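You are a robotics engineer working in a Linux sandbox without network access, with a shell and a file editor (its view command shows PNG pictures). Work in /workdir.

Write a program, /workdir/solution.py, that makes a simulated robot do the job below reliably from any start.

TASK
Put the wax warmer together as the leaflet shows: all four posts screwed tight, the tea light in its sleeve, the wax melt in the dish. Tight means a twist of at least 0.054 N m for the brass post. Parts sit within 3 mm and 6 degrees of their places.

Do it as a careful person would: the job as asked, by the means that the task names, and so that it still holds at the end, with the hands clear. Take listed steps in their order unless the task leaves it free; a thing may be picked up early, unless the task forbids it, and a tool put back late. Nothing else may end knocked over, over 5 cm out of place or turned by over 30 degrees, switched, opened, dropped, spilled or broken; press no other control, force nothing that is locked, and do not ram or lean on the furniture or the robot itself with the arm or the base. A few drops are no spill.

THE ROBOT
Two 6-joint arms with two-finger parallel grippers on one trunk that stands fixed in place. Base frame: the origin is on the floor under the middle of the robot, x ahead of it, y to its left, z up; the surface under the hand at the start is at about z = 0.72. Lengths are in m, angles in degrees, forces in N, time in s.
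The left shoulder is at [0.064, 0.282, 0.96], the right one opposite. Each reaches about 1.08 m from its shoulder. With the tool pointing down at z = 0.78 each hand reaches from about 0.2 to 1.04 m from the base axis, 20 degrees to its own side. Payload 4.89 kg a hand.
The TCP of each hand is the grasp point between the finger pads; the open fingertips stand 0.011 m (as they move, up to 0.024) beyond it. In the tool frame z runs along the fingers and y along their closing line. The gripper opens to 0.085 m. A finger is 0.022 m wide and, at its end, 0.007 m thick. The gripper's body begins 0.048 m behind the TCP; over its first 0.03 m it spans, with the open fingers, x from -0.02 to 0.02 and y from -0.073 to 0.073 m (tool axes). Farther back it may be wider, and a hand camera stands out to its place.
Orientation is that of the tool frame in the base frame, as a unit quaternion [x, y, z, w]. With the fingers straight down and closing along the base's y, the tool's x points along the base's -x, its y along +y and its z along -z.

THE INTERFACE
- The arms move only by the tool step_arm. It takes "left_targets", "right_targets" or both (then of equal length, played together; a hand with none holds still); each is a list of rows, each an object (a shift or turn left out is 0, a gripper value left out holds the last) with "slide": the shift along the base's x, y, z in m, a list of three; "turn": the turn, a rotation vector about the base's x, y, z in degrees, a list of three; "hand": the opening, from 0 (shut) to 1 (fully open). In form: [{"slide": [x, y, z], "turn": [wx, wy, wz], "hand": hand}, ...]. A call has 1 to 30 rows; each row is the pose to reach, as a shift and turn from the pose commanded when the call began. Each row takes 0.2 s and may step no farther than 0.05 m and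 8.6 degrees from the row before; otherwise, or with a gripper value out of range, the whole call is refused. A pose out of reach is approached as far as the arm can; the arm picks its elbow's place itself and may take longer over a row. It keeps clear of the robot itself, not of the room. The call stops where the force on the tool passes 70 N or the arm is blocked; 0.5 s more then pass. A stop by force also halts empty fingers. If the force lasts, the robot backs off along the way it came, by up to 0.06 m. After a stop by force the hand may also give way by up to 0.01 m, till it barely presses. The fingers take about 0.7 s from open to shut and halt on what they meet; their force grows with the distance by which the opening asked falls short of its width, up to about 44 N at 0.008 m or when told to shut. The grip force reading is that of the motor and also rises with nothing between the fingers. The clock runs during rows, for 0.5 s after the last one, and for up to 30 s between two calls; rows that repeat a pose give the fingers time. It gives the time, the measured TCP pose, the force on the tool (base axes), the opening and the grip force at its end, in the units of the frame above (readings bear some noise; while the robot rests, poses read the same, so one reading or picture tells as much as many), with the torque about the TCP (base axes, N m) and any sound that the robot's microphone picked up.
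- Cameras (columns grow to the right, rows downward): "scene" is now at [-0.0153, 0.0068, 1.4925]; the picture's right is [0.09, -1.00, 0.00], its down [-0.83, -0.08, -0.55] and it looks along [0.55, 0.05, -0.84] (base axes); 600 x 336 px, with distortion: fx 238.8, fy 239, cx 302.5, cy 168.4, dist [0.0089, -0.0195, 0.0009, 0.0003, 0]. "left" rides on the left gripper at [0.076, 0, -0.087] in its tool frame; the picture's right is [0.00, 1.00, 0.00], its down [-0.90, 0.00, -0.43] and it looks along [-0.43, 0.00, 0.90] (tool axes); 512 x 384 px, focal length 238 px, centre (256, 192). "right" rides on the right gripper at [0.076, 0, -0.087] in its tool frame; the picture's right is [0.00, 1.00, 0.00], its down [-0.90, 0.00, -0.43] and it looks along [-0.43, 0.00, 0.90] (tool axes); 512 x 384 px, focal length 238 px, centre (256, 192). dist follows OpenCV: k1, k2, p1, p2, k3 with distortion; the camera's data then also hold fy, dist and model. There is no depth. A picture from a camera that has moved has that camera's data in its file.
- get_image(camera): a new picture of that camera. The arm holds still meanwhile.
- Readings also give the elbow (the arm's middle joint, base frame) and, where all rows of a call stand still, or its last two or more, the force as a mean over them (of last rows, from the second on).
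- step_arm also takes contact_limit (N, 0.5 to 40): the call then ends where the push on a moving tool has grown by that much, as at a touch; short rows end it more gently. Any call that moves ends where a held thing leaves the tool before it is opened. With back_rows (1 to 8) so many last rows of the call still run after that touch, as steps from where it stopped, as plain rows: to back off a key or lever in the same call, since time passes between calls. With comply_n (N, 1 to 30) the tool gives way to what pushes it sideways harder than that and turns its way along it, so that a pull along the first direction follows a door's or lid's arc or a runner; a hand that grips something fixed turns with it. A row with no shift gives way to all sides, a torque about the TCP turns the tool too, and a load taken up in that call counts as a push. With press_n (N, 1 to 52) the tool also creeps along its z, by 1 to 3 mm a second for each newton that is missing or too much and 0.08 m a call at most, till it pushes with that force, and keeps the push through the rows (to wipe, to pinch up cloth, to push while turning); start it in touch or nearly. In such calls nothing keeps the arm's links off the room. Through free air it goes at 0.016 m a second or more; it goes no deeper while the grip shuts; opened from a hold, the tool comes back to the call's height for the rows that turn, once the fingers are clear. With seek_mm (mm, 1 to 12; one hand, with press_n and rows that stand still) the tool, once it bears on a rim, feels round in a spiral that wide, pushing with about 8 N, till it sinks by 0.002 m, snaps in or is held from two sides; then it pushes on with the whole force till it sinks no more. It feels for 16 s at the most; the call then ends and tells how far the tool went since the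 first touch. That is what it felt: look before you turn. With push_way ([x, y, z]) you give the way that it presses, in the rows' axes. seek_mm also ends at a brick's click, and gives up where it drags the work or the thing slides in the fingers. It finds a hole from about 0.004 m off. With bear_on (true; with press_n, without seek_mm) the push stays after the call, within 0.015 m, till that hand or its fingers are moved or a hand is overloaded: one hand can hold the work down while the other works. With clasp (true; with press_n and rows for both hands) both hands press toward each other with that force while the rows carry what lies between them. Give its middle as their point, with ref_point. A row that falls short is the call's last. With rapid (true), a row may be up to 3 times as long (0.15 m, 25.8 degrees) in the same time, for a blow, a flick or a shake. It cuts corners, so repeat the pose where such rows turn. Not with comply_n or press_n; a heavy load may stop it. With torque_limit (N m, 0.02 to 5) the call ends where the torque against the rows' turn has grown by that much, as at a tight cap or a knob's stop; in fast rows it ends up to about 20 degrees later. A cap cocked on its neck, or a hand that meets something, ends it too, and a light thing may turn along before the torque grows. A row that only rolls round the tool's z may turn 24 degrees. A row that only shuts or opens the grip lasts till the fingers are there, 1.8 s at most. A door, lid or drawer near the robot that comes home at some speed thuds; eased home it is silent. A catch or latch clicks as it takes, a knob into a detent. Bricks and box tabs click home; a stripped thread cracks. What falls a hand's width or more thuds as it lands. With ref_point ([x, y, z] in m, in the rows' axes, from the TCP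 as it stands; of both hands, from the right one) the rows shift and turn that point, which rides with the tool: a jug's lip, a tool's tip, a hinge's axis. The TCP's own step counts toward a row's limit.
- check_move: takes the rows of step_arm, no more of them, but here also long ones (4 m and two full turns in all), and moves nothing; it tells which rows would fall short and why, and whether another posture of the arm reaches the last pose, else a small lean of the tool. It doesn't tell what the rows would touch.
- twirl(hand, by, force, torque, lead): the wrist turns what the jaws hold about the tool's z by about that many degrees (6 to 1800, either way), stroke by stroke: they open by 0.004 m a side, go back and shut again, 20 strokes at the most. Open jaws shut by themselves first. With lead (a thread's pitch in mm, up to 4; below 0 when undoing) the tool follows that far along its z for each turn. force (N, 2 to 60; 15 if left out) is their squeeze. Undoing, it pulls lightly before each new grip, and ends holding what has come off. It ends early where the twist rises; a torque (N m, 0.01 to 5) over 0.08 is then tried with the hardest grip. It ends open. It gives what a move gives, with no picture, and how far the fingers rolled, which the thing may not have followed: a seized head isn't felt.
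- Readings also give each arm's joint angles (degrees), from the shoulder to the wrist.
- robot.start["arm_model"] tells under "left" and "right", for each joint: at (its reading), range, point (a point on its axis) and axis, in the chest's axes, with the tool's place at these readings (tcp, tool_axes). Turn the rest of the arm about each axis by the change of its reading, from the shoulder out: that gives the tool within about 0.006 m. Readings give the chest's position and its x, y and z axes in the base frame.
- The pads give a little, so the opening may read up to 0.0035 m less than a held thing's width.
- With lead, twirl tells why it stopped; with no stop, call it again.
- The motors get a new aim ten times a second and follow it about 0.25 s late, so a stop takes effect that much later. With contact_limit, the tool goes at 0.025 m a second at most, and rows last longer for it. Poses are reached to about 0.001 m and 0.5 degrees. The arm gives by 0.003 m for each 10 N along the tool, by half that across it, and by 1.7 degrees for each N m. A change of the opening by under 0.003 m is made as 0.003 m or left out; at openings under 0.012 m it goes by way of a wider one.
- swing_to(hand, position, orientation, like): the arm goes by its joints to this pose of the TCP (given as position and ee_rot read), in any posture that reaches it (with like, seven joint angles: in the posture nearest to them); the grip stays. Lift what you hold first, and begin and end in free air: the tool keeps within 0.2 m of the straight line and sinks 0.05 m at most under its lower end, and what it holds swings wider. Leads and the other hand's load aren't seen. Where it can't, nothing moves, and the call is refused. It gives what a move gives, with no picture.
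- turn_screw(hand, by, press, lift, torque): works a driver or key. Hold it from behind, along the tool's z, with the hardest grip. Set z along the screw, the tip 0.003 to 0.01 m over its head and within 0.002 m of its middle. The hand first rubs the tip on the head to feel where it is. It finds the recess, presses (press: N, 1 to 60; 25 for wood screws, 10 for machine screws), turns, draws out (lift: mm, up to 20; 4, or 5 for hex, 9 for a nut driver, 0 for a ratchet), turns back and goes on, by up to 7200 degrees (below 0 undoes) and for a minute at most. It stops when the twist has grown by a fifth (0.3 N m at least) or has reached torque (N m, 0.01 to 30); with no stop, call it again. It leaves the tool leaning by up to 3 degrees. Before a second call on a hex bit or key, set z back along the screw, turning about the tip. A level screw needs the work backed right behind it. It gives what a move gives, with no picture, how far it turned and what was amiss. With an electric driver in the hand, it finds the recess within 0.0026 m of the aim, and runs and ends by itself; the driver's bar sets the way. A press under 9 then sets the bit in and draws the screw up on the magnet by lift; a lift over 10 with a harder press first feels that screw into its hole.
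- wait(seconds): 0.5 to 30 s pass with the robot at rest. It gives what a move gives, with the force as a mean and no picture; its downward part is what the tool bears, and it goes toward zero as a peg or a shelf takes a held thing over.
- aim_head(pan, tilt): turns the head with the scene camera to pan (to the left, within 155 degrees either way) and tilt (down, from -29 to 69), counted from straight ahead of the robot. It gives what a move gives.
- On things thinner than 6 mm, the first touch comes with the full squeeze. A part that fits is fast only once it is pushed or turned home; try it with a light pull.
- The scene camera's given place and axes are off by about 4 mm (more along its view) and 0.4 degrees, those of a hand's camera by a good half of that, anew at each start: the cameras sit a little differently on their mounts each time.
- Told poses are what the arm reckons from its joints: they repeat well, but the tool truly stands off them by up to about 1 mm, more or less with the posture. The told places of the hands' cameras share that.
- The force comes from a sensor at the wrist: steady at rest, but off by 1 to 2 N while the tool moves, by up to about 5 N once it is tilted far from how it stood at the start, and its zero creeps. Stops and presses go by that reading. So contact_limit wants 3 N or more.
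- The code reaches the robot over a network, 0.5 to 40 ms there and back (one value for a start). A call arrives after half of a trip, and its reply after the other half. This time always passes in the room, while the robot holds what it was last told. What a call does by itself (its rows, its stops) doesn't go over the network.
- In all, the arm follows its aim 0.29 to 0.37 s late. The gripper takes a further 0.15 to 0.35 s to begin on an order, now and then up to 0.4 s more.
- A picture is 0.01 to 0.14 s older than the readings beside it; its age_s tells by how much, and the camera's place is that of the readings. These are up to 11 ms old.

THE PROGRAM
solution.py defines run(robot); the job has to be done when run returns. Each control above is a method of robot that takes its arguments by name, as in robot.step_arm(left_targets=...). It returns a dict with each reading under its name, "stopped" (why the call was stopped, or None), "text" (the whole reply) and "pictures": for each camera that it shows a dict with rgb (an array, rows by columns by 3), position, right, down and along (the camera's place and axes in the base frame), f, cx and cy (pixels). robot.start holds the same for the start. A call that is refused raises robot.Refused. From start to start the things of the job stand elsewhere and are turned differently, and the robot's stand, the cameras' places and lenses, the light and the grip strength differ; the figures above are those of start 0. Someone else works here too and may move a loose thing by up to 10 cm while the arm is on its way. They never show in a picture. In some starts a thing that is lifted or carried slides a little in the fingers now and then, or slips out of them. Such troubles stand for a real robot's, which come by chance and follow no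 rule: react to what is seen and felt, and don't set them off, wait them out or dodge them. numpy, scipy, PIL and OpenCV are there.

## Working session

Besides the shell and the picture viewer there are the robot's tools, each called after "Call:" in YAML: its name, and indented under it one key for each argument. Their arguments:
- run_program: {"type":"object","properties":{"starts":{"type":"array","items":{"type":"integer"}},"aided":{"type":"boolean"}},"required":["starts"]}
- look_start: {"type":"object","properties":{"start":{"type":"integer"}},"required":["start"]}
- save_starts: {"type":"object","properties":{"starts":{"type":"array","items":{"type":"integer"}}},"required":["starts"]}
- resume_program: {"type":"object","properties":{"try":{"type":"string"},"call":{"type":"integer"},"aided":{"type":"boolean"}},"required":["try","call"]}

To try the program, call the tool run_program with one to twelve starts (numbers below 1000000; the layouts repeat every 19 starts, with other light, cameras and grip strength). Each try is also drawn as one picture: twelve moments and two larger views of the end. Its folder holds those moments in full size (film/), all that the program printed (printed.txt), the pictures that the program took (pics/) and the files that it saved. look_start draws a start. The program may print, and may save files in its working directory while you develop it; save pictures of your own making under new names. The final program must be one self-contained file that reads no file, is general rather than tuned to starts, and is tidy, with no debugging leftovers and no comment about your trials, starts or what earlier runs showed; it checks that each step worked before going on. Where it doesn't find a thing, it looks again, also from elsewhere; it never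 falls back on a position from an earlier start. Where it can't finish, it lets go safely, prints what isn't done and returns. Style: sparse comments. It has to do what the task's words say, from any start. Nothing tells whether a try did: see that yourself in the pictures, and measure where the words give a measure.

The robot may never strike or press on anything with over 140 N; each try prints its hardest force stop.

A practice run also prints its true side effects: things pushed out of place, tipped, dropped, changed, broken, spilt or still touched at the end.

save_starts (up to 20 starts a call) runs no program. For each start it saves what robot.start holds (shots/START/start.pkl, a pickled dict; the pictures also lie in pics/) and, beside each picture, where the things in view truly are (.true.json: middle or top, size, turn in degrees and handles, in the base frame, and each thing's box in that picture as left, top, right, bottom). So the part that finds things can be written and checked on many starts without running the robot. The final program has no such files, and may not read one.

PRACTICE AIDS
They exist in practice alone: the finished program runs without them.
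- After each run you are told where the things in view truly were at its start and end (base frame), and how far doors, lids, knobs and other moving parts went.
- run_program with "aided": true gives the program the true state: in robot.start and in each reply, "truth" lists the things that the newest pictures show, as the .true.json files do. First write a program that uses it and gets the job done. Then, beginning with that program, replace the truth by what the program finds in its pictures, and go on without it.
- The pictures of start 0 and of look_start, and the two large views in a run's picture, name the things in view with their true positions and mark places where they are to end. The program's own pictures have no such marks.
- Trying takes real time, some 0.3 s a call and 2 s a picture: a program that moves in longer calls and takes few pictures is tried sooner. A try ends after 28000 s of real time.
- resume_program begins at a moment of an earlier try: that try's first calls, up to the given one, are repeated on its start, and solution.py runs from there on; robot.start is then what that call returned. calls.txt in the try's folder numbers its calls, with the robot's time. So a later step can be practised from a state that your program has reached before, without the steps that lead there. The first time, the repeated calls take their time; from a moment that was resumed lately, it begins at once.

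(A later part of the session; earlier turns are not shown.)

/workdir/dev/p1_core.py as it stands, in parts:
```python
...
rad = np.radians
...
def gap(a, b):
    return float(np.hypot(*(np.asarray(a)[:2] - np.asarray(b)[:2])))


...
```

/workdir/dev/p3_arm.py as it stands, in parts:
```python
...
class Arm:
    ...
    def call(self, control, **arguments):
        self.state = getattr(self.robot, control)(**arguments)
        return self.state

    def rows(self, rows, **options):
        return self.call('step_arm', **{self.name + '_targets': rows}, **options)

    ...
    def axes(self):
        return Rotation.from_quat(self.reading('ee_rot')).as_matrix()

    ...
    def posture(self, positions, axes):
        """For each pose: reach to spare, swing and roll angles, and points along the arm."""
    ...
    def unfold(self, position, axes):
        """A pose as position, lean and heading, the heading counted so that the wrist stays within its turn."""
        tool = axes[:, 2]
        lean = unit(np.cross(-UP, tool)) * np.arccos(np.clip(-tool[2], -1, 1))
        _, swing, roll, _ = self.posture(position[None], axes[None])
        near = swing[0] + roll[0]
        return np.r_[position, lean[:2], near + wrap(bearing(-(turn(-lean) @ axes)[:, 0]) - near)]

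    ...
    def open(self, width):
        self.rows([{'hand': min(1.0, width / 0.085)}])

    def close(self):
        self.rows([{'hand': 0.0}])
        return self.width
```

```bash
cd /workdir; ls; ls dev runs; cat dev/p1_core.py; cat dev/p3_arm.py
```

```text
dev
pics
runs
shots
solution.py
start0
tab.py
dev:
a1.py
base0.py
e1.py
e2.py
e3.py
e4.py
e5.py
geo.py
last.sh
m1.py
mont.py
p1_core.py
p3_arm.py
v5.py

runs:
002_start0
003_start0
004_start0
005_start0
006_start0
007_start0
008_start0
009_start0
010_start0
"""Assembles the wax warmer: posts, tea light, sleeve, top ring, dish, wax melt."""
from collections import namedtuple
from dataclasses import dataclass

import cv2
import numpy as np
from scipy.optimize import least_squares
from scipy.spatial.transform import Rotation

UP = np.array([0.0, 0.0, 1.0])
DOWN = np.diag([-1.0, 1.0, -1.0])
rad = np.radians

# Sizes of the kit, in m.
BASE_RADIUS, BASE_TOP, COLLAR_RADIUS, COLLAR_TOP = 0.052, 0.020, 0.0225, 0.026
HOLE_CIRCLE, RING_BORE = 0.040, 0.0235
POST_RADIUS, POST_LENGTH, STUD, SHOULDER, STUD_DROP, THREAD_MM = 0.006, 0.091, 0.008, 0.081, 0.0045, 0.8
RACK_PITCH, RACK_TOP, RACK_FLOOR = 0.048, 0.026, 0.004
TIGHT = 0.054

# grip: width between the pads; tips: fingertips above the part's foot; seat: its foot above the bench when fitted.
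Kind = namedtuple('Kind', 'radius height grip tips seat')
PARTS = {
    'tea light': Kind(0.019, 0.016, 0.038, 0.0075, 0.020),
    'sleeve': Kind(0.027, 0.046, 0.054, 0.028, 0.020),
    'top ring': Kind(0.052, 0.015, 0.031, 0.002, 0.093),
    'dish': Kind(0.029, 0.024, 0.058, 0.010, 0.102),
    'wax melt': Kind(0.016, 0.020, 0.032, 0.011, 0.112),
}


class Trouble(Exception):
    """A step did not work out."""


def turn(vector):
    return Rotation.from_rotvec(vector).as_matrix()


def spin(angle):
    return turn([0.0, 0.0, angle])


def aim(heading, pitch=0.0):
    """Tool axes: fingers down, camera looking along heading, fingertips swung that way by pitch."""
    return spin(heading) @ turn([0.0, -pitch, 0.0]) @ DOWN


def way(angle):
    return np.stack([np.cos(angle), np.sin(angle), np.zeros_like(angle)], -1)


def bearing(vector):
    return np.arctan2(vector[..., 1], vector[..., 0])


def wrap(angle, period=2 * np.pi):
    return (angle + period / 2) % period - period / 2


def unit(vector):
    return vector / np.maximum(np.linalg.norm(vector, axis=-1, keepdims=True), 1e-12)


def gap(a, b):
    return float(np.hypot(*(np.asarray(a)[:2] - np.asarray(b)[:2])))


def tip_reach(width):
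    """How far the fingertips stand beyond the TCP at this opening."""
    return np.sqrt(0.057 ** 2 - (width / 2 - 0.005) ** 2) - 0.033


# ---------------------------------------------------------------- moving

class Obstacles:
    """Boxes (middle, axes, half sizes) and upright cylinders (x, y, radius, top) over the bench."""

    def __init__(self, floor, boxes=(), cylinders=()):
        self.floor, self.boxes, self.cylinders = floor, list(boxes), list(cylinders)

    def distance(self, points):
        nearest = np.ones(points.shape[:-1])
        for middle, axes, half in self.boxes:
            out = np.abs((points - middle) @ axes) - half
            nearest = np.minimum(nearest, np.linalg.norm(np.maximum(out, 0), axis=-1) + np.minimum(out.max(-1), 0))
        for x, y, radius, top in self.cylinders:
            side, over = np.hypot(points[..., 0] - x, points[..., 1] - y) - radius, points[..., 2] - top
            outside = np.hypot(np.maximum(side, 0), np.maximum(over, 0))
            nearest = np.minimum(nearest, outside + np.minimum(np.maximum(side, over), 0))
        return nearest


def hand_spheres(width):
    """Spheres (x, y, z, radius) in the tool frame; the first twelve are the fingers."""
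    tip, half = tip_reach(width), width / 2
    pairs = [(x, s) for x in (-1, 1) for s in (-1, 1)]
    spheres = [(0.007 * x, s * (half + 0.004), tip - 0.004, 0.0045) for x, s in pairs]
    spheres += [(0.005 * x, s * (half + 0.007), tip - back, 0.008) for x, s in pairs for back in (0.015, 0.029)]
    knee, hip = np.array([half + 0.024, tip - 0.049]), np.array([0.053 + 0.1 * width, -0.064 - 0.25 * width])
    for y, z in (knee, (knee + hip) / 2, hip, (half + 0.004, tip - 0.048)):
        spheres += [(0.009 * x, s * y, z, 0.012) for x, s in pairs]
    spheres += [(0, y, -0.073, 0.025) for y in (-0.02, 0.02)]
    spheres += [(0, 0, z, 0.041) for z in (-0.118, -0.15, -0.18, -0.21)] + [(0, 0, -0.255, 0.052)]
    spheres += [(x, y, -0.098, 0.018) for x in (0.087, -0.042) for y in (-0.012, 0.012)] + [(0.056, 0, -0.113, 0.012)]
    return np.array(spheres)


class Arm:
    UPPER, FORE, ASIDE, WRIST, TOOL = 0.425, 0.392, 0.134, 0.1, 0.242

    def __init__(self, robot, name):
        self.robot, self.name, self.state = robot, name, robot.start
        self.side = 1 if name == 'right' else -1
        self.root = np.array([0.06, -0.42 * self.side, 0.96])
        self.load = np.zeros((0, 4))

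    def call(self, control, **arguments):
        self.state = getattr(self.robot, control)(**arguments)
        return self.state

    def rows(self, rows, **options):
        return self.call('step_arm', **{self.name + '_targets': rows}, **options)

    def reading(self, name):
        return self.state[f'{self.name}_{name}']

    @property
    def position(self):
        return np.array(self.reading('position'), float)

    @property
    def axes(self):
        return Rotation.from_quat(self.reading('ee_rot')).as_matrix()

    @property
    def width(self):
        return self.reading('gripper_width')

    def posture(self, positions, axes):
        """For each pose: reach to spare, swing and roll angles, and points along the arm."""
        tool = axes[:, :, 2]
        wrist = positions - self.TOOL * tool
        out = wrist - self.root
        span = np.maximum(np.hypot(out[:, 0], out[:, 1]), self.ASIDE + 1e-6)
        swing = bearing(out) - self.side * np.arcsin(self.ASIDE / span)
        ahead, left = way(swing), way(swing + np.pi / 2)
        link = unit(np.cross(tool, left))
        bend = wrist - self.WRIST * link
        far, high = ((bend - self.root) * ahead).sum(1), bend[:, 2] - self.root[2]
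        stretch = np.hypot(far, high)
        lift = np.arctan2(high, far) + np.arccos(
            np.clip((self.UPPER ** 2 + stretch ** 2 - self.FORE ** 2) / (2 * self.UPPER * stretch), -1, 1))
        elbow = self.root + self.UPPER * (np.cos(lift)[:, None] * ahead + np.sin(lift)[:, None] * UP)
        roll = np.arctan2((np.cross(-axes[:, :, 0], link) * tool).sum(1), (-axes[:, :, 0] * link).sum(1))
        spare = np.minimum(self.UPPER + self.FORE - 0.006 - stretch, np.minimum(span - 0.2, stretch - 0.2))
        spare = np.minimum(spare, (rad(168) - np.abs(roll)) * 0.1)
        end = bend - self.side * self.ASIDE * left
        points = [elbow + (end - elbow) * t for t in np.linspace(0, 1, 9)]
        points += [end + (bend - end) * t for t in (-0.1, 0.5, 1.0)] + [bend - 0.02 * link, (bend + wrist) / 2]
        return spare, swing, roll, np.stack(points, 1)

    def clearance(self, obstacles, positions, axes, width, load=None):
        """Free space round arm, hand and load at each pose; -1 where the pose is out of reach."""
        positions, axes = np.reshape(positions, (-1, 3)), np.reshape(axes, (-1, 3, 3))
        spare, _, _, links = self.posture(positions, axes)
        hand = hand_spheres(width)
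        spheres = np.vstack([hand, self.load if load is None else load])
        points = np.concatenate([positions[:, None] + np.einsum('nij,mj->nmi', axes, spheres[:, :3]), links], 1)
        radii = np.concatenate([spheres[:, 3], np.full(links.shape[1], 0.052)])
        may_go_low = np.zeros(len(radii))
        may_go_low[:12] = may_go_low[len(hand):len(spheres)] = 0.03
        free = np.minimum(obstacles.distance(points), points[..., 2] - obstacles.floor + may_go_low) - radii
        return np.where(spare > 0, free.min(1), -1.0)

    def unfold(self, position, axes):
        """A pose as position, lean and heading, the heading counted so that the wrist stays within its turn."""
        tool = axes[:, 2]
        lean = unit(np.cross(-UP, tool)) * np.arccos(np.clip(-tool[2], -1, 1))
        _, swing, roll, _ = self.posture(position[None], axes[None])
        near = swing[0] + roll[0]
        return np.r_[position, lean[:2], near + wrap(bearing(-(turn(-lean) @ axes)[:, 0]) - near)]

    @staticmethod
    def between(start, end, step, angle):
        change = end - start
        swing = np.hypot(change[3], change[4]) + abs(change[5]) / (1 if np.abs(change[:5]).max() > 0.004 else 2)
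        count = int(max(1, np.ceil(np.linalg.norm(change[:3]) / step), np.ceil(swing / angle)))
        path = start + change * np.linspace(0, 1, count + 1)[:, None]
        zero = np.zeros(len(path))
        return path[:, :3], turn(np.c_[path[:, 3:5], zero]) @ turn(np.c_[zero, zero, path[:, 5]]) @ DOWN

    def route(self, obstacles, position, axes, width, margin=0.015):
        """Waypoints of a free path; near its ends it may be as tight as they are."""
        start, goal = self.unfold(self.position, self.axes), self.unfold(position, axes)
        ends = self.clearance(obstacles, [self.position, position], [self.axes, axes], width)
        if ends[1] < -0.5:
            raise Trouble('a place is out of reach')

        def free(a, b):
            positions, frames = self.between(a, b, 0.012, rad(6))
            need = margin
            for end, room in zip((start, goal), ends):
                need = np.minimum(need, room - 0.002 + 0.2 * np.linalg.norm(positions - end[:3], axis=1))
            return (self.clearance(obstacles, positions, frames, width) >= np.maximum(need, -0.5))[1:].all()

        random = np.random.default_rng(0)
        options = [[]]
        for rise in (0.02, 0.05, 0.09):
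            high = max(start[2], goal[2]) + rise
            options.append([np.r_[end[:2], high, end[3:]] for end in (start, goal)])
        for spread in np.linspace(0.3, 2.0, 400):
            shares = np.sort(random.uniform(size=random.integers(1, 4)))
            jitter = spread * random.normal(size=(len(shares), 6)) * [0.06, 0.06, 0.04, 0.2, 0.2, 0.4]
            jitter[:, 2] = np.abs(jitter[:, 2])
            options.append(list(start + shares[:, None] * (goal - start) + jitter))
        for vias in options:
            stops = [start, *vias, goal]
            if all(free(a, b) for a, b in zip(stops, stops[1:])):
                return stops
        raise Trouble('no free path')

    def follow(self, stops, step=0.03, hand=None, **options):
        """Runs through the waypoints; gives the reason of a stop, if any."""
        legs = [self.between(a, b, step, rad(8)) for a, b in zip(stops, stops[1:])]
        poses = [pose for positions, frames in legs for pose in zip(positions[1:], frames[1:])]
        poses += [poses[-1]] * 2
        origin, frame = legs[0][0][0], legs[0][1][0]
        while poses:
            rows = []
            while poses and len(rows) < 30:
                twist = Rotation.from_matrix(poses[0][1] @ frame.T).as_rotvec(degrees=True)
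                if np.linalg.norm(twist) > 160:
                    break
                last = poses.pop(0)
                rows.append({'slide': (last[0] - origin).tolist(), 'turn': twist.tolist()})
            if hand is not None:
                rows[0]['hand'] = min(1.0, hand / 0.085)
            origin, frame = last
            if self.rows(rows, **options)['stopped']:
                return self.state['stopped']
        return None

    def line(self, position, axes=None, **options):
        axes = self.axes if axes is None else axes
        return self.follow([self.unfold(self.position, self.axes), self.unfold(position, axes)], **options)

    def travel(self, obstacles, position, axes, hand=None):
        stops = self.route(obstacles, position, axes, max(self.width, hand or 0))
        if self.follow(stops, step=0.025 if len(self.load) else 0.04, hand=hand):
            raise Trouble(self.state['stopped'])

    def settle(self, position, axes):
        for _ in range(3):
            off = Rotation.from_matrix(axes @ self.axes.T).magnitude()
            if np.linalg.norm(position - self.position) < 0.00035 and off < rad(0.3):
                break
            self.line(position, axes, step=0.01)

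    def touch(self, position, axes=None, step=0.0015, force=4):
        """Creeps toward the position; tells whether something was met."""
        return bool(self.line(position, axes, step=step, contact_limit=force))

    def open(self, width):
        self.rows([{'hand': min(1.0, width / 0.085)}])

    def close(self):
        self.rows([{'hand': 0.0}])
        return self.width
```

```bash
cd /workdir; cat dev/a1.py; ls runs/010_start0 | head -100
```

```text
import pickle
NAMES = {'tea light': 'tea light', 'sleeve': 'amber glass sleeve', 'top ring': 'top ring', 'dish': 'melt dish', 'wax melt': 'wax melt', 'base': 'warmer base'}
class Aided:
    def __init__(s, robot):
        s.robot = robot; s.arm = Arm(robot, 'right'); s.left = Arm(robot, 'left'); s.T = {}; s.z = 0.72; s.n = 0
        s.take(robot.start['truth']); s.rack = sorted([np.array(t['centre']) for t in s.P], key=lambda p: p[1])
        s.fitted = []; s.done = []; s.inrack = list(s.rack)
    def take(s, T):
        s.P = [t for t in T if t['name'] == 'brass post']
        for t in T:
            if t['name'] in s.T and t['name'] != 'brass post' and 'yaw' in t and gap(t['centre'], s.T[t['name']]['centre']) > 0.015 and NAMES.get(getattr(s, 'held', None)) != t['name']:
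                print('   MOVED', t['name'], s.T[t['name']]['centre'], t['centre'], t['tilt'], 'at', s.tag)
            s.T[t['name']] = t
    def look(s, tag):
        s.tag = tag
        r = s.robot.get_image(camera='right'); s.take(r['truth'])
        q = dict(r['pictures']['right']); q['truth'] = r['truth']; q['state'] = {k: v for k, v in s.arm.state.items() if k not in ('pictures', 'arm_model', 'truth')}
        q['rgb'] = cv2.imencode('.png', q['rgb'])[1]
        pickle.dump(q, open('%03d_%s.pkl' % (s.n, tag.replace(' ', '')), 'wb')); s.n += 1
    def at(s, n): return np.r_[s.T[NAMES[n]]['centre'][:2], s.z]
    def yaw(s, n): return rad(s.T[NAMES[n]]['yaw'])
    def holes(s): return s.at('base') + UP * BASE_TOP + HOLE_CIRCLE * way(s.yaw('base') + rad(45) + np.arange(4) * np.pi / 2)
    def obst(s, skip=None):
        r = s.rack[-1]; I = np.eye(3)
        boxes = [(np.array([r[0], r[1] + 0.39, 1.0]), I, np.array([0.23, 0.3, 1.0])), (np.array([r[0] - 0.28, r[1] + 0.385, 0.51]), I, np.array([0.06, 0.3, 0.5])),
                 (np.array([r[0] + 0.35, 0, 1]), I, np.array([0.1, 2, 1])), (np.array([r[0], r[1] - 0.072, s.z]), I, np.array([0.016, 0.096, RACK_TOP]))]
        L = s.T.get('wax warmer leaflet') or dict(centre=[r[0] + 0.15, r[1] - 0.25, 0], yaw=-90)
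        A = spin(rad(L['yaw'] + 90)); foot = np.r_[L['centre'][:2], s.z] - 0.094 * A[:, 0]; B = A @ turn([0, rad(27), 0])
        boxes.append((foot + B @ [0.02, 0, 0.144], B, np.array([0.02, 0.21, 0.144])))
        cyl = [(*s.at(n)[:2], k.radius, s.z + k.height + (k.seat if n in s.done else 0)) for n, k in PARTS.items() if n != skip]
        cyl += [(*s.at('base')[:2], BASE_RADIUS, s.z + COLLAR_TOP)] + [(*s.holes()[k][:2], POST_RADIUS, s.z + 0.106) for k in s.fitted]
        cyl += [(*p[:2], POST_RADIUS, s.z + 0.095) for p in s.inrack]
        for n in ('label feeder', 'wax melt box', 'cedar candle tin'):
            if n in s.T: t = s.T[n]; cyl.append((*t['centre'][:2], np.hypot(*t['size'][:2]) / 2, t['foot_top_z'][1]))
        return Obstacles(s.z, boxes, cyl)
    def best(s, ob, cands, width, rise=0.05):
        P = np.array([c[0] for c in cands]); A = np.array([c[1] for c in cands]); cost = np.array([c[2] for c in cands])
        free = np.min([s.arm.clearance(ob, P + UP * h, A, width) for h in (0, rise / 2, rise)], 0)
        roll = s.arm.posture(P, A)[2]
        k = np.argmax(np.minimum(free, 0.025) * 100 - cost - 0.1 * np.abs(roll) - 10 * (free < 0.002))
        print('    grasp', np.round(np.degrees(cands[k][3:])), 'free %.3f' % free[k])
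        return cands[k]
    def inhand(s, n, tag):
        s.look(tag)
        t = min(s.P, key=lambda t: np.linalg.norm(t['centre'] - s.arm.position)) if n == 'post' else s.T[NAMES[n]]
        d = s.arm.axes.T @ (t['centre'] - s.arm.position)
        print('    inhand', tag, np.round(d * 1000, 1), 'tilt', t['tilt'], 'w', s.arm.width, s.arm.reading('finger_force'))
        return t
    def post(s, k):
        a = s.arm; p = s.inrack.pop(0); ob = s.obst(); G = np.r_[p[:2], s.z + RACK_FLOOR + SHOULDER - 0.015]
        c = [(G + (0.012 - tip_reach(0.012)) * aim(h, t)[:, 2], aim(h, t), (t - rad(30)) * 3, h, t) for h in rad(np.arange(-30, 120, 5.)) for t in rad([30, 35, 40, 45, 50])]
        P, A, *_ = s.best(ob, c, 0.03)
        a.travel(ob, P + UP * 0.045, A, hand=0.03); s.look('rack')
        a.line(P, A, step=0.015); a.settle(P, A); s.look('rack2'); a.close(); s.look('grip post')
        a.line(P + UP * 0.05, A, step=0.012); s.inhand('post', 'lift post')
        tip = A.T @ (np.r_[p[:2], s.z + RACK_FLOOR] - P); a.load = np.array([[*(tip + A.T @ UP * h), 0.007] for h in (0.006, 0.02, 0.04)])
        a.travel(ob, s.holes()[k] + UP * 0.03 - A @ tip, A); t = s.inhand('post', 'carry post')
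        tip = a.axes.T @ (np.r_[t['centre'][:2], t['foot_top_z'][0]] - a.position) if t['tilt'] < 1 else tip
        Q = s.holes()[k] - A @ tip
        a.line(Q + UP * 0.005, A, step=0.01); a.settle(Q + UP * 0.005, A); s.inhand('post', 'over hole')
        m = a.touch(Q - UP * 0.008, A); print('  post', k, 'depth %.1f' % ((Q - a.position)[2] * 1000), m, a.reading('ft_force'))
        a.open(0.03); a.load = a.load[:0]; a.line(a.position + UP * 0.05, A); s.look('stood'); s.fitted.append(k)
        H = s.holes()[k] + UP * (SHOULDER - STUD_DROP + tip_reach(0.012) - 0.024)
        h = bearing(H - a.root) + rad(60); a.travel(s.obst(), H + UP * 0.05, aim(h)); s.look('before twirl')
        H = s.holes()[k] + UP * (SHOULDER - STUD_DROP + tip_reach(0.012) - 0.024)
        a.line(H, aim(h), step=0.015); a.settle(H, aim(h)); tot = 0
        for i in range(3):
            r = a.call('twirl', hand='right', by=1000, force=20, torque=0.06, lead=0.8); tot += r['fingers rolled']
            if r['stopped']: break
        a.line(a.position, aim(h)); zero = np.mean([a.call('wait', seconds=0.5)['right_moment'][2] for _ in range(4)]); a.close()
        a.rows([{}] * 4 + [{'turn': [0, 0, -3 * (i + 1)]} for i in range(12)], press_n=6)
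        M = [a.rows([{'turn': [0, 0, -3]}] * 2, press_n=6)['right_moment'][2] - zero for i in range(6)]
        print('  twirled', tot, r['stopped'], np.round(M, 2), s.T['warmer base']['yaw'], end=' ')
        a.open(0.03); a.line(a.position + UP * 0.05); s.look('tight'); print(s.T['warmer base']['yaw'])
    def part(s, n):
        a = s.arm; K = PARTS[n]; wide = min(0.085, K.grip + (0.016 if n == 'top ring' else 0.026))
        for i in range(6):
            ob = s.obst(n); p = s.at(n); c = []
            for h in (s.yaw(n) + np.arange(4) * np.pi / 2 if n == 'top ring' else rad(np.arange(0, 360, 10.))):
                for t in rad([0] if n == 'top ring' else [0, 15, 25, 35, 45, 52, -15, -25, -35, -45, -52]):
                    A = aim(h, t); tips = p + way(h) * 0.008 * np.sin(t) + UP * (max(0.002, K.tips - 0.02 * abs(np.sin(t))) + 0.011 * abs(np.sin(t)))
                    if n == 'top ring': tips = tips + A[:, 1] * 0.0364
                    c.append((tips - tip_reach(K.grip) * A[:, 2], A, abs(t) * 2 + 2 * (t != 0), h, t))
            P, A, _, h, t = s.best(ob, c, wide, 0.06)
            a.travel(s.obst(), P + UP * 0.06, A, hand=0.085); s.look('see ' + n)
            if gap(p, s.at(n)) > 0.003: continue
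            a.line(P + UP * 0.02, A, step=0.015, hand=wide); s.look('near ' + n)
            if gap(p, s.at(n)) > 0.003: a.line(P + UP * 0.06, A); continue
            a.line(P, A, step=0.008); a.close(); s.held = n; s.inhand(n, 'grip ' + n)
            foot = A.T @ (p - P); a.load = np.array([[*(foot + A.T @ (way(b) * (K.radius - 0.008) + UP * 0.007)), 0.009] for b in rad(np.arange(0, 360, 30.))])
            a.line(P + UP * 0.05, A, step=0.012); s.inhand(n, 'lift ' + n)
            if t == 0: break
            spots = np.array([[x, y, s.z] for x in s.rack[0][0] - np.arange(0.07, 0.26, 0.02) for y in np.arange(-0.2, 0.3, 0.02)])
            spots = spots[(ob.distance(spots + UP * 0.005) > 0.07) & (np.linalg.norm(spots[:, :2] - a.root[:2], axis=1) < 0.85)]
            q = spots[np.argmin(np.linalg.norm(spots - p, axis=1))]
            a.travel(ob, q + UP * 0.02 - A @ foot, A); s.inhand(n, 'stage ' + n); a.touch(q - UP * 0.004 - A @ foot, A, step=0.002); a.open(wide); a.load = a.load[:0]
            a.line(a.position + UP * 0.06, A); s.look('staged ' + n); s.held = None
        ob = s.obst(n); b = s.at('base')
        h2 = s.yaw('base') + wrap(bearing(b - a.root) - s.yaw('base'), np.pi / 2); A = aim(h2); top = max(K.seat, 0.106) + 0.02
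        a.travel(ob, b + UP * top - A @ foot, A); s.inhand(n, 'carry ' + n)
        b = s.at('base'); Q = b + UP * K.seat - A @ foot; clear = {'tea light': 0.012, 'sleeve': 0.022, 'top ring': 0.014, 'dish': 0.012, 'wax melt': 0.02}[n]
        a.line(b + UP * top - A @ foot, A); a.line(Q + UP * clear, A, step=0.01, contact_limit=5); a.settle(Q + UP * clear, A); s.inhand(n, 'over ' + n)
        m = a.touch(Q - UP * 0.012, A); print('  ', n, 'short %.1f' % ((a.position - Q)[2] * 1000), m, a.reading('ft_force'))
        s.inhand(n, 'down ' + n)
        a.open(K.grip + 0.008); a.load = a.load[:0]; a.line(np.r_[a.position[:2], max(a.position[2] + 0.04, s.z + 0.15)], A, step=0.015); a.open(0.085); s.look('placed ' + n); s.done.append(n); s.held = None
        t = s.T[NAMES[n]]; print('   placed', n, np.round((s.at(n) - s.at('base')) * 1000), t['tilt'], t['foot_top_z'])

def run(robot):
    s = Aided(robot); a = s.arm
    s.left.line(np.array([0.22, 0.22, 1.08]), aim(0), step=0.04)
    a.state = s.left.state
    try:
        for dh, t, z in ((0, 0, 0.11), (0, 0, 0.08), (90, 0, 0.08), (-90, 0, 0.08), (150, 0, 0.08), (0, 30, 0.07), (0, -25, 0.09)):
            b = s.at('base'); a.travel(s.obst(), b + UP * z, aim(bearing(b - a.root) + rad(dh), rad(t))); s.look('cal')
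        for k in range(4): s.post(k)
        for n in PARTS: s.part(n)
    except Trouble as e:
        print('TROUBLE', e, s.tag)
000_cal.pkl
001_cal.pkl
002_cal.pkl
003_cal.pkl
004_cal.pkl
005_cal.pkl
006_cal.pkl
007_rack.pkl
008_rack2.pkl
009_grippost.pkl
010_liftpost.pkl
011_carrypost.pkl
012_overhole.pkl
013_stood.pkl
014_beforetwirl.pkl
015_tight.pkl
016_rack.pkl
017_rack2.pkl
018_grippost.pkl
019_liftpost.pkl
020_carrypost.pkl
021_overhole.pkl
022_stood.pkl
023_beforetwirl.pkl
024_tight.pkl
025_rack.pkl
026_rack2.pkl
027_grippost.pkl
028_liftpost.pkl
029_carrypost.pkl
030_overhole.pkl
031_stood.pkl
032_beforetwirl.pkl
033_tight.pkl
034_rack.pkl
035_rack2.pkl
036_grippost.pkl
037_liftpost.pkl
038_carrypost.pkl
039_overhole.pkl
040_stood.pkl
041_beforetwirl.pkl
042_tight.pkl
043_seetealight.pkl
044_neartealight.pkl
045_griptealight.pkl
046_lifttealight.pkl
047_carrytealight.pkl
048_overtealight.pkl
049_downtealight.pkl
050_placedtealight.pkl
051_seesleeve.pkl
052_seesleeve.pkl
053_seesleeve.pkl
054_seesleeve.pkl
055_nearsleeve.pkl
056_gripsleeve.pkl
057_liftsleeve.pkl
058_stagesleeve.pkl
059_stagedsleeve.pkl
060_seesleeve.pkl
061_nearsleeve.pkl
062_gripsleeve.pkl
063_liftsleeve.pkl
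calls.txt
film
film.png
pics
printed.txt
solution.py
```

```bash
cd /workdir; cat > dev/pk.py <<'E'
import sys,pickle,cv2,numpy as np
def load(f):
    q=pickle.load(open(f,'rb')); q['rgb']=cv2.imdecode(q['rgb'],1); return q
if __name__=='__main__':
    out,cols,sc=sys.argv[1],int(sys.argv[2]),float(sys.argv[3]); ims=[]
    for f in sys.argv[4:]:
        im=load(f)['rgb'][::-1,::-1,::-1].copy(); im=cv2.resize(im,None,fx=sc,fy=sc,interpolation=cv2.INTER_CUBIC)
        cv2.putText(im,f.split('/')[-1][:-4],(5,18),0,0.55,(0,255,255),1); ims.append(im)
    while len(ims)%cols: ims.append(ims[0]*0)
    cv2.imwrite(out,np.vstack([np.hstack(ims[i:i+cols]) for i in range(0,len(ims),cols)]))
E
python3 dev/pk.py /tmp/a.png 3 1.2 runs/010_start0/04[5-9]*.pkl runs/010_start0/050*.pkl; cat runs/010_start0/printed.txt | head -80; cat runs/010_start0/calls.txt | sed -n 1,60p | cut -c1-200
```

```text
    grasp [70. 30.] free 0.025
    inhand lift post [10.4  0.4 29.9] tilt 1 w 0.012 43.5
    inhand carry post [10.7 -0.4 29.9] tilt 1 w 0.012 43.8
    inhand over hole [10.2  0.  30.1] tilt 1 w 0.012 44.4
  post 0 depth 4.3 True [1.0, 1.4, 1.7]
  twirled 1497.0 the twist at the wrist rose to the torque asked for [0.16 0.09 0.16 0.17 0.12 0.11] -151.0    MOVED warmer base [0.434, 0.095, 0.733] [0.442, 0.016, 0.733] 0 at tight
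76.0
    grasp [70. 30.] free 0.025
    inhand lift post [10.5  0.2 29.4] tilt 1 w 0.012 43.5
    inhand carry post [10.9 -0.2 30. ] tilt 0 w 0.012 44.0
    inhand over hole [10.3 -0.2 29.9] tilt 1 w 0.012 44.3
  post 1 depth 4.4 True [0.7, 0.2, 1.1]
  twirled 1433.0 the twist at the wrist rose to the torque asked for [0.14 0.12 0.06 0.11 0.15 0.15] 76.0    MOVED warmer base [0.442, 0.016, 0.733] [0.444, -0.021, 0.733] 0 at tight
19.0
    grasp [70. 30.] free 0.025
    inhand lift post [10.4 -0.4 29.6] tilt 0 w 0.012 44.1
    inhand carry post [10.1  0.2 29.6] tilt 0 w 0.012 44.2
    inhand over hole [10.  -0.  29.8] tilt 0 w 0.012 43.8
  post 2 depth 4.5 True [1.0, 0.8, 0.7]
  twirled 1408.0 the twist at the wrist rose to the torque asked for [0.13 0.14 0.16 0.16 0.15 0.11] 20.0 19.0
    grasp [45. 30.] free 0.030
    inhand lift post [ 9.8  0.  29.6] tilt 0 w 0.0116 43.6
    inhand carry post [ 9.7  0.4 30.4] tilt 0 w 0.012 43.5
    inhand over hole [ 9.5  0.4 29.8] tilt 0 w 0.012 44.3
  post 3 depth 4.1 True [-0.1, 1.9, 1.9]
  twirled 1408.0 the twist at the wrist rose to the torque asked for [0.14 0.16 0.15 0.12 0.09 0.13] 19.0 21.0
    grasp [40.  0.] free 0.031
    inhand grip tea light [ 0.2 -0.2 22. ] tilt 0 w 0.0376 43.0
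    inhand lift tea light [ 0.1 -0.  21.7] tilt 1 w 0.0376 43.5
    inhand carry tea light [ 0.  -0.1 22.1] tilt 1 w 0.0376 43.5
    inhand over tea light [-0.4  0.2 22.3] tilt 1 w 0.0376 42.7
   tea light short 19.8 True [-1.6, -0.5, 2.1]
    inhand down tea light [-0.3  0.2 22.6] tilt 1 w 0.0376 43.7
   placed tea light [0. 0. 0.] 1 [0.817, 0.833]
    grasp [60.  0.] free 0.027
   MOVED warmer base [0.445, -0.023, 0.81] [0.439, 0.317, 0.78] 9 at see sleeve
   MOVED tea light [0.445, -0.023, 0.825] [0.44, 0.315, 0.795] 9 at see sleeve
    grasp [110.   0.] free -0.004
   MOVED warmer base [0.439, 0.317, 0.78] [0.502, 0.244, 0.773] 83 at see sleeve
   MOVED tea light [0.44, 0.315, 0.795] [0.537, 0.23, 0.728] 0 at see sleeve
   MOVED amber glass sleeve [0.428, 0.336, 0.747] [0.465, 0.289, 0.747] 90 at see sleeve
    grasp [120.   0.] free 0.003
   MOVED amber glass sleeve [0.465, 0.289, 0.747] [0.455, 0.27, 0.747] 90 at see sleeve
    grasp [330.  15.] free 0.012
    inhand grip sleeve [ 1.   0.3 17.9] tilt 90 w 0.0547 43.7
    inhand lift sleeve [ 1.6  0.  17.9] tilt 91 w 0.0547 43.8
    inhand stage sleeve [ 1.3  0.5 17.5] tilt 91 w 0.0547 43.3
    grasp [40.  0.] free 0.032
    inhand grip sleeve [ 0.9  0.4 21. ] tilt 90 w 0.0456 43.2
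    inhand lift sleeve [ 1.1 -0.3 21. ] tilt 90 w 0.0456 43.3
TROUBLE a place is out of reach lift sleeve
1 2.1 s step_arm
2 4.8 s step_arm
3 4.8 s get_image
4 6.2 s step_arm
5 6.2 s get_image
6 8.5 s step_arm
7 8.5 s get_image
8 11.2 s step_arm
9 12.7 s step_arm
10 12.8 s get_image
11 17.5 s step_arm
12 20.8 s step_arm
13 20.8 s get_image
14 26.5 s step_arm
15 26.5 s get_image
16 29.0 s step_arm
17 29.1 s get_image
18 32.0 s step_arm
19 32.0 s get_image
20 33.7 s step_arm
21 35.0 s step_arm
22 36.3 s step_arm
23 37.6 s step_arm
24 37.6 s get_image
25 39.1 s step_arm
26 39.1 s get_image
27 41.2 s step_arm
28 41.3 s get_image
29 44.2 s step_arm
30 44.2 s get_image
31 45.9 s step_arm
32 45.9 s get_image
33 48.3 s step_arm
34 49.6 s step_arm
35 51.1 s step_arm
36 51.1 s get_image
37 54.3 s step_arm
38 54.3 s get_image
39 56.2 s step_arm
40 121.6 s twirl
41 182.8 s twirl
42 186.9 s step_arm
43 188.0 s wait
44 189.0 s wait
45 190.0 s wait
46 191.0 s wait
47 192.5 s step_arm
48 196.4 s step_arm
49 197.5 s step_arm
50 198.6 s step_arm
51 199.7 s step_arm
52 200.8 s step_arm
53 201.9 s step_arm
54 203.0 s step_arm
55 205.1 s step_arm
56 206.6 s step_arm
57 206.6 s get_image
58 209.5 s step_arm
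59 209.6 s get_image
60 211.3 s step_arm
```

View /tmp/a.png

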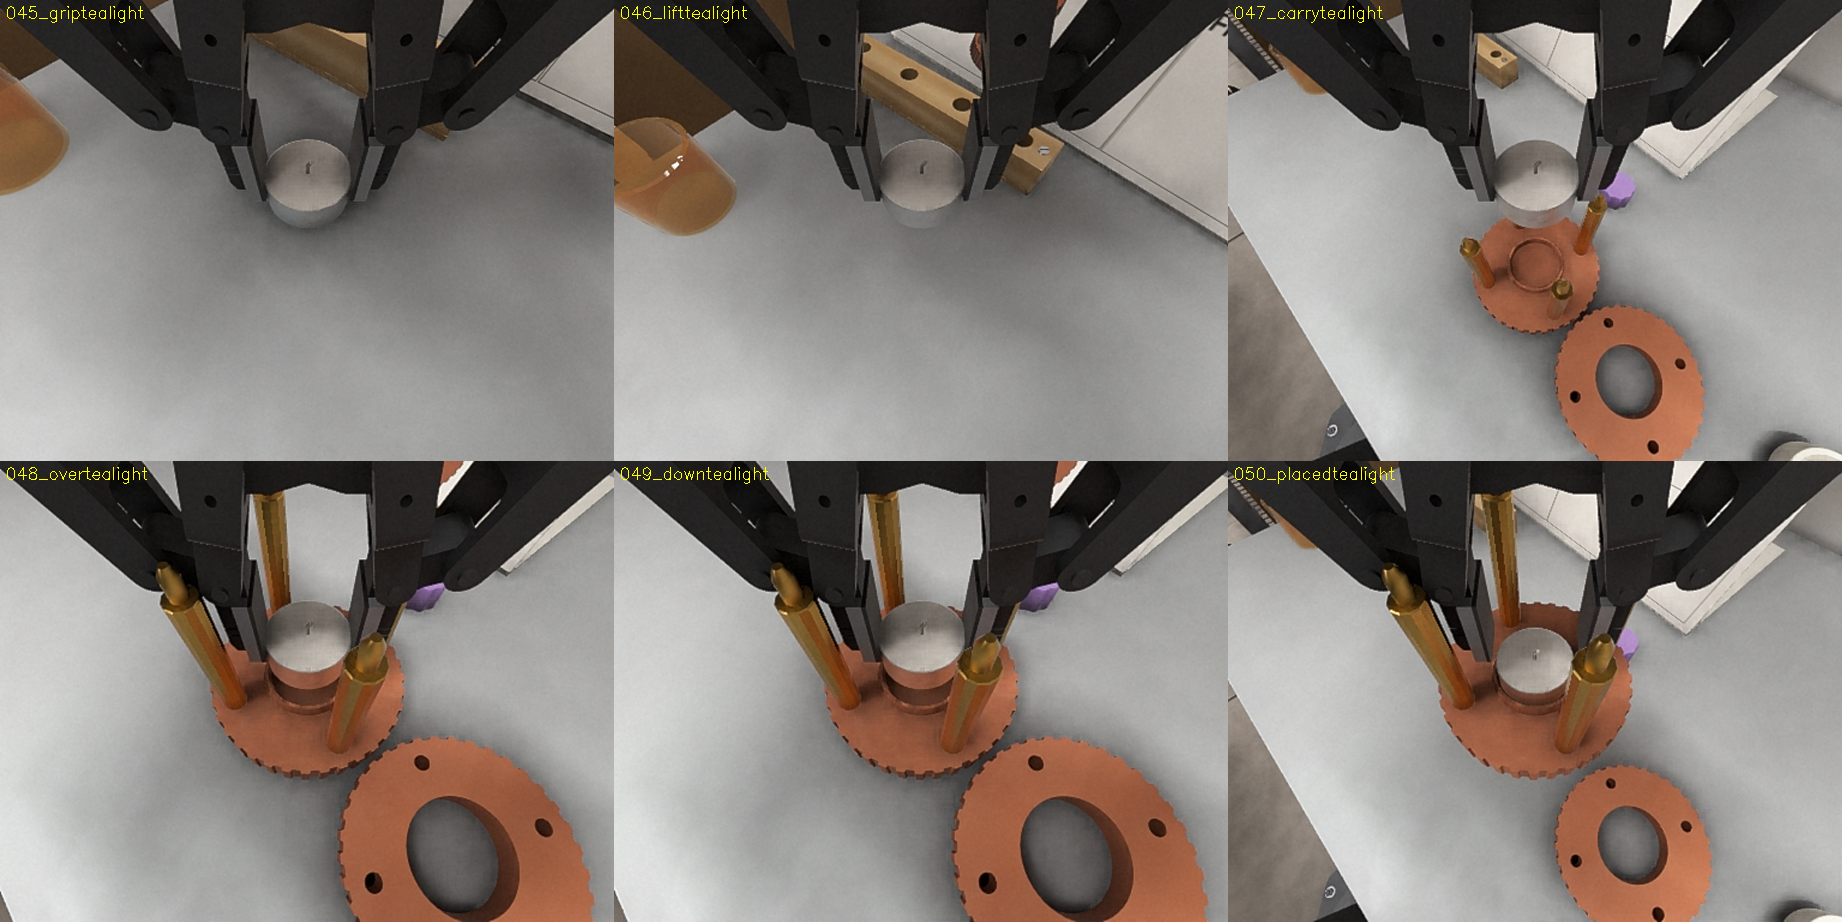

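```bash
cd /workdir; cat > dev/e6.py <<'E'

def run(robot):
    a = Arm(robot, 'right')
    def base():
        T = robot.get_image(camera='right')['truth']
        b = [t for t in T if t['name'] == 'warmer base'][0]; p = min([t for t in T if t['name'] == 'brass post'], key=lambda t: gap(t['centre'], a.position))
        return b['centre'], b['yaw'], p['foot_top_z'], p['tilt'], np.round((p['centre'] - a.position)[:2] * 1000, 1)
    P = a.position
    swing = a.posture(P[None], a.axes[None])[1][0]
    total = 0
    print('start', a.state['t'], base())
    for i in range(7):
        a.open(0.022)
        here = a.unfold(a.position, a.axes)[5]; d = np.degrees(swing + rad(162) - here); n = int(np.ceil(abs(d) / 23.5))
        a.rows([{'turn': [0, 0, d * (k + 1) / n]} for k in range(n)] + [{'turn': [0, 0, d]}])
        a.close(); h0 = a.unfold(a.position, a.axes)[5]
        r = a.rows([{'turn': [0, 0, -23 * (k + 1)], 'slide': [0, 0, -0.0008 * 23 * (k + 1) / 360]} for k in range(14)], torque_limit=0.04)
        d = np.degrees(h0 - a.unfold(a.position, a.axes)[5]); total += d
        print(i, round(r['t'], 1), 'rolled %.0f %.0f' % (d, total), r['stopped'], r['right_moment'], r['right_ft_force'], a.width, base())
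        if r['stopped'] and total > 1000: break
    for k in range(3): print(a.call('wait', seconds=0.5)['right_moment'][2], end=' ')
    r = a.rows([{}] * 5, press_n=6); print('press', r['right_ft_force'], r['right_moment'])
    for k in range(6):
        r = a.rows([{'turn': [0, 0, -2]}, {'turn': [0, 0, -4]}], press_n=6); print(r['right_moment'][2], r['right_ft_force'][2], base()[:2])
    a.open(0.022)
    for k in range(3): print(a.call('wait', seconds=0.5)['right_moment'][2], end=' ')
    print(base())
E
cat dev/p1_core.py dev/p3_arm.py dev/e6.py > solution.py
```

```text
(no output)
```

Call:
resume_program:
  try: "010_start0"
  call: 39
  aided: true

```text
start 0: the program ran to its end; ended at 112 s after 42 calls; force stops 0; side effects: none; picture: runs/011_start0/film.png
truly, at the start (base frame, m): warmer base middle [0.434, 0.095, 0.733], turned -151.0 degrees; tea light middle [0.506, 0.206, 0.728], turned -92.0 degrees; amber glass sleeve middle [0.428, 0.34, 0.743], turned 150.0 degrees; top ring middle [0.433, -0.129, 0.727], turned 106.0 degrees; melt dish middle [0.465, -0.252, 0.732], turned 168.0 degrees; wax melt middle [0.554, -0.022, 0.73], turned -80.0 degrees; brass post middle [0.59, 0.337, 0.769], turned -90.0 degrees; brass post middle [0.59, 0.289, 0.769], turned -90.0 degrees; brass post middle [0.59, 0.241, 0.769], turned -90.0 degrees; brass post middle [0.59, 0.193, 0.769], turned -90.0 degrees; wax warmer leaflet middle [0.724, 0.145, 0.848], turned -94.0 degrees; address label middle [0.568, -0.415, 0.795], turned -90.0 degrees; wax melt box middle [0.375, -0.335, 0.736], turned -88.0 degrees; label feeder middle [0.606, -0.415, 0.757], turned -90.0 degrees; cedar candle tin middle [0.46, -0.41, 0.741], turned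 -90.0 degrees; pigment jar middle [0.53, 0.703, 0.884], turned -90.0 degrees
truly, at the end (base frame, m): warmer base middle [0.434, 0.095, 0.733], turned -151.0 degrees; tea light middle [0.506, 0.206, 0.728], turned -92.0 degrees; amber glass sleeve middle [0.428, 0.34, 0.743], turned 150.0 degrees; top ring middle [0.433, -0.129, 0.727], turned 106.0 degrees; melt dish middle [0.465, -0.252, 0.732], turned 168.0 degrees; wax melt middle [0.554, -0.022, 0.73], turned -80.0 degrees; brass post middle [0.59, 0.337, 0.769], turned -90.0 degrees; brass post middle [0.59, 0.289, 0.769], turned -90.0 degrees; brass post middle [0.59, 0.241, 0.769], turned -90.0 degrees; brass post middle [0.424, 0.057, 0.779], turned -97.0 degrees; wax warmer leaflet middle [0.724, 0.145, 0.848], turned -94.0 degrees; wax melt box middle [0.375, -0.335, 0.736], turned -88.0 degrees
start 56.2 ([0.434, 0.095, 0.733], -151.0, [0.735, 0.826], 0, array([-0.3, -0.4]))
0 65.0 rolled 322 322 None [-0.02, 0.0, -0.01] [0.5, 0.2, 0.2] 0.012 ([0.434, 0.095, 0.733], -151.0, [0.735, 0.826], 0, array([-0.5, -0.4]))
1 75.4 rolled 322 644 None [-0.02, -0.01, -0.02] [0.1, 0.1, 0.5] 0.012 ([0.434, 0.095, 0.733], -151.0, [0.734, 0.825], 0, array([-0.1,  0.7]))
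2 87.0 rolled 322 966 None [-0.03, 0.01, 0.0] [0.3, 0.3, 0.2] 0.012 ([0.434, 0.095, 0.733], -151.0, [0.733, 0.824], 0, array([ 0.2, -0.2]))
3 95.2 rolled 99 1065 stopped in row 6 (right hand): the torque grew by the amount asked; the commanded pose is now the measured one [0.0, 0.11, 0.04] [0.9, 0.0, 0.0] 0.012 ([0.434, 0.095, 0.733], -151.0, [0.733, 0.824], 0, array([-0.5,  1. ]))
-0.01 -0.01 -0.01 press [-0.8, -0.3, 5.9] [-0.15, -0.01, -0.01]
0.0 7.4 ([0.434, 0.095, 0.733], -151.0)
-0.02 5.3 ([0.434, 0.095, 0.733], -151.0)
0.02 5.2 ([0.434, 0.095, 0.733], -151.0)
-0.01 7.2 ([0.434, 0.095, 0.733], -151.0)
0.0 6.1 ([0.434, 0.095, 0.733], -151.0)
-0.01 5.4 ([0.434, 0.095, 0.733], -151.0)
-0.02 -0.02 -0.02 ([0.434, 0.095, 0.733], -151.0, [0.733, 0.824], 0, array([0.5, 0.8]))
```

```bash
cd /workdir; cat dev/geo.py; cat dev/mont.py; ls shots/3 shots/3/pics; python3 dev/mont.py /tmp/a.png 3 1.0 shots/{1,2,3,5,7,9,11,14,18}/pics/000_scene.png
```

```text
import numpy as np, cv2, pickle, json
def ray(c, u, v):
    if 'dist' in c:
        K=np.array([[c['f'],0,c['cx']],[0,c['fy'],c['cy']],[0,0,1.]])
        x,y=cv2.undistortPoints(np.array([[[u,v]]],float),K,np.array(c['dist'],float))[0,0]
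    else: x,y=(u-c['cx'])/c['f'],(v-c['cy'])/c['f']
    return np.array(c['along'])+x*np.array(c['right'])+y*np.array(c['down'])
def onz(c,u,v,z):
    d=ray(c,u,v);p=np.array(c['position']);return p+d*(z-p[2])/d[2]
def onx(c,u,v,x):
    d=ray(c,u,v);p=np.array(c['position']);return p+d*(x-p[0])/d[0]
def start(s): return pickle.load(open(f'/workdir/shots/{s}/start.pkl','rb'))
def truths(s):
    T={}
    for c in ('scene','left','right'):
        for x in json.load(open(f'/workdir/shots/{s}/pics/000_{c}.true.json'))['things']:
            if x['name']=='brass post': T.setdefault('posts',set()).add(tuple(x['centre']))
            else: T.setdefault(x['name'],x)
    T['posts']=sorted(T['posts'],key=lambda p:p[1])
    return T
import sys
from PIL import Image, ImageDraw
def mont(out, files, cols=3, scale=1.0, rot=True):
    ims=[]
    for f in files:
        im=Image.open(f).convert('RGB')
        if rot and im.size==(512,384): im=im.rotate(180)
        if scale!=1: im=im.resize((int(im.width*scale),int(im.height*scale)),Image.LANCZOS)
        ImageDraw.Draw(im).text((3,3),f.split('/')[-1],fill=(255,255,0))
        ims.append(im)
    w=max(i.width for i in ims);h=max(i.height for i in ims)
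    W=Image.new('RGB',(w*cols,h*((len(ims)+cols-1)//cols)))
    for k,im in enumerate(ims): W.paste(im,((k%cols)*w,(k//cols)*h))
    W.save(out)
if __name__=='__main__':
    mont(sys.argv[1],sys.argv[4:],int(sys.argv[2]),float(sys.argv[3]))
shots/3:
pics
start.pkl

shots/3/pics:
000_left.json
000_left.png
000_left.true.json
000_right.json
000_right.png
000_right.true.json
000_scene.json
000_scene.png
000_scene.true.json
```

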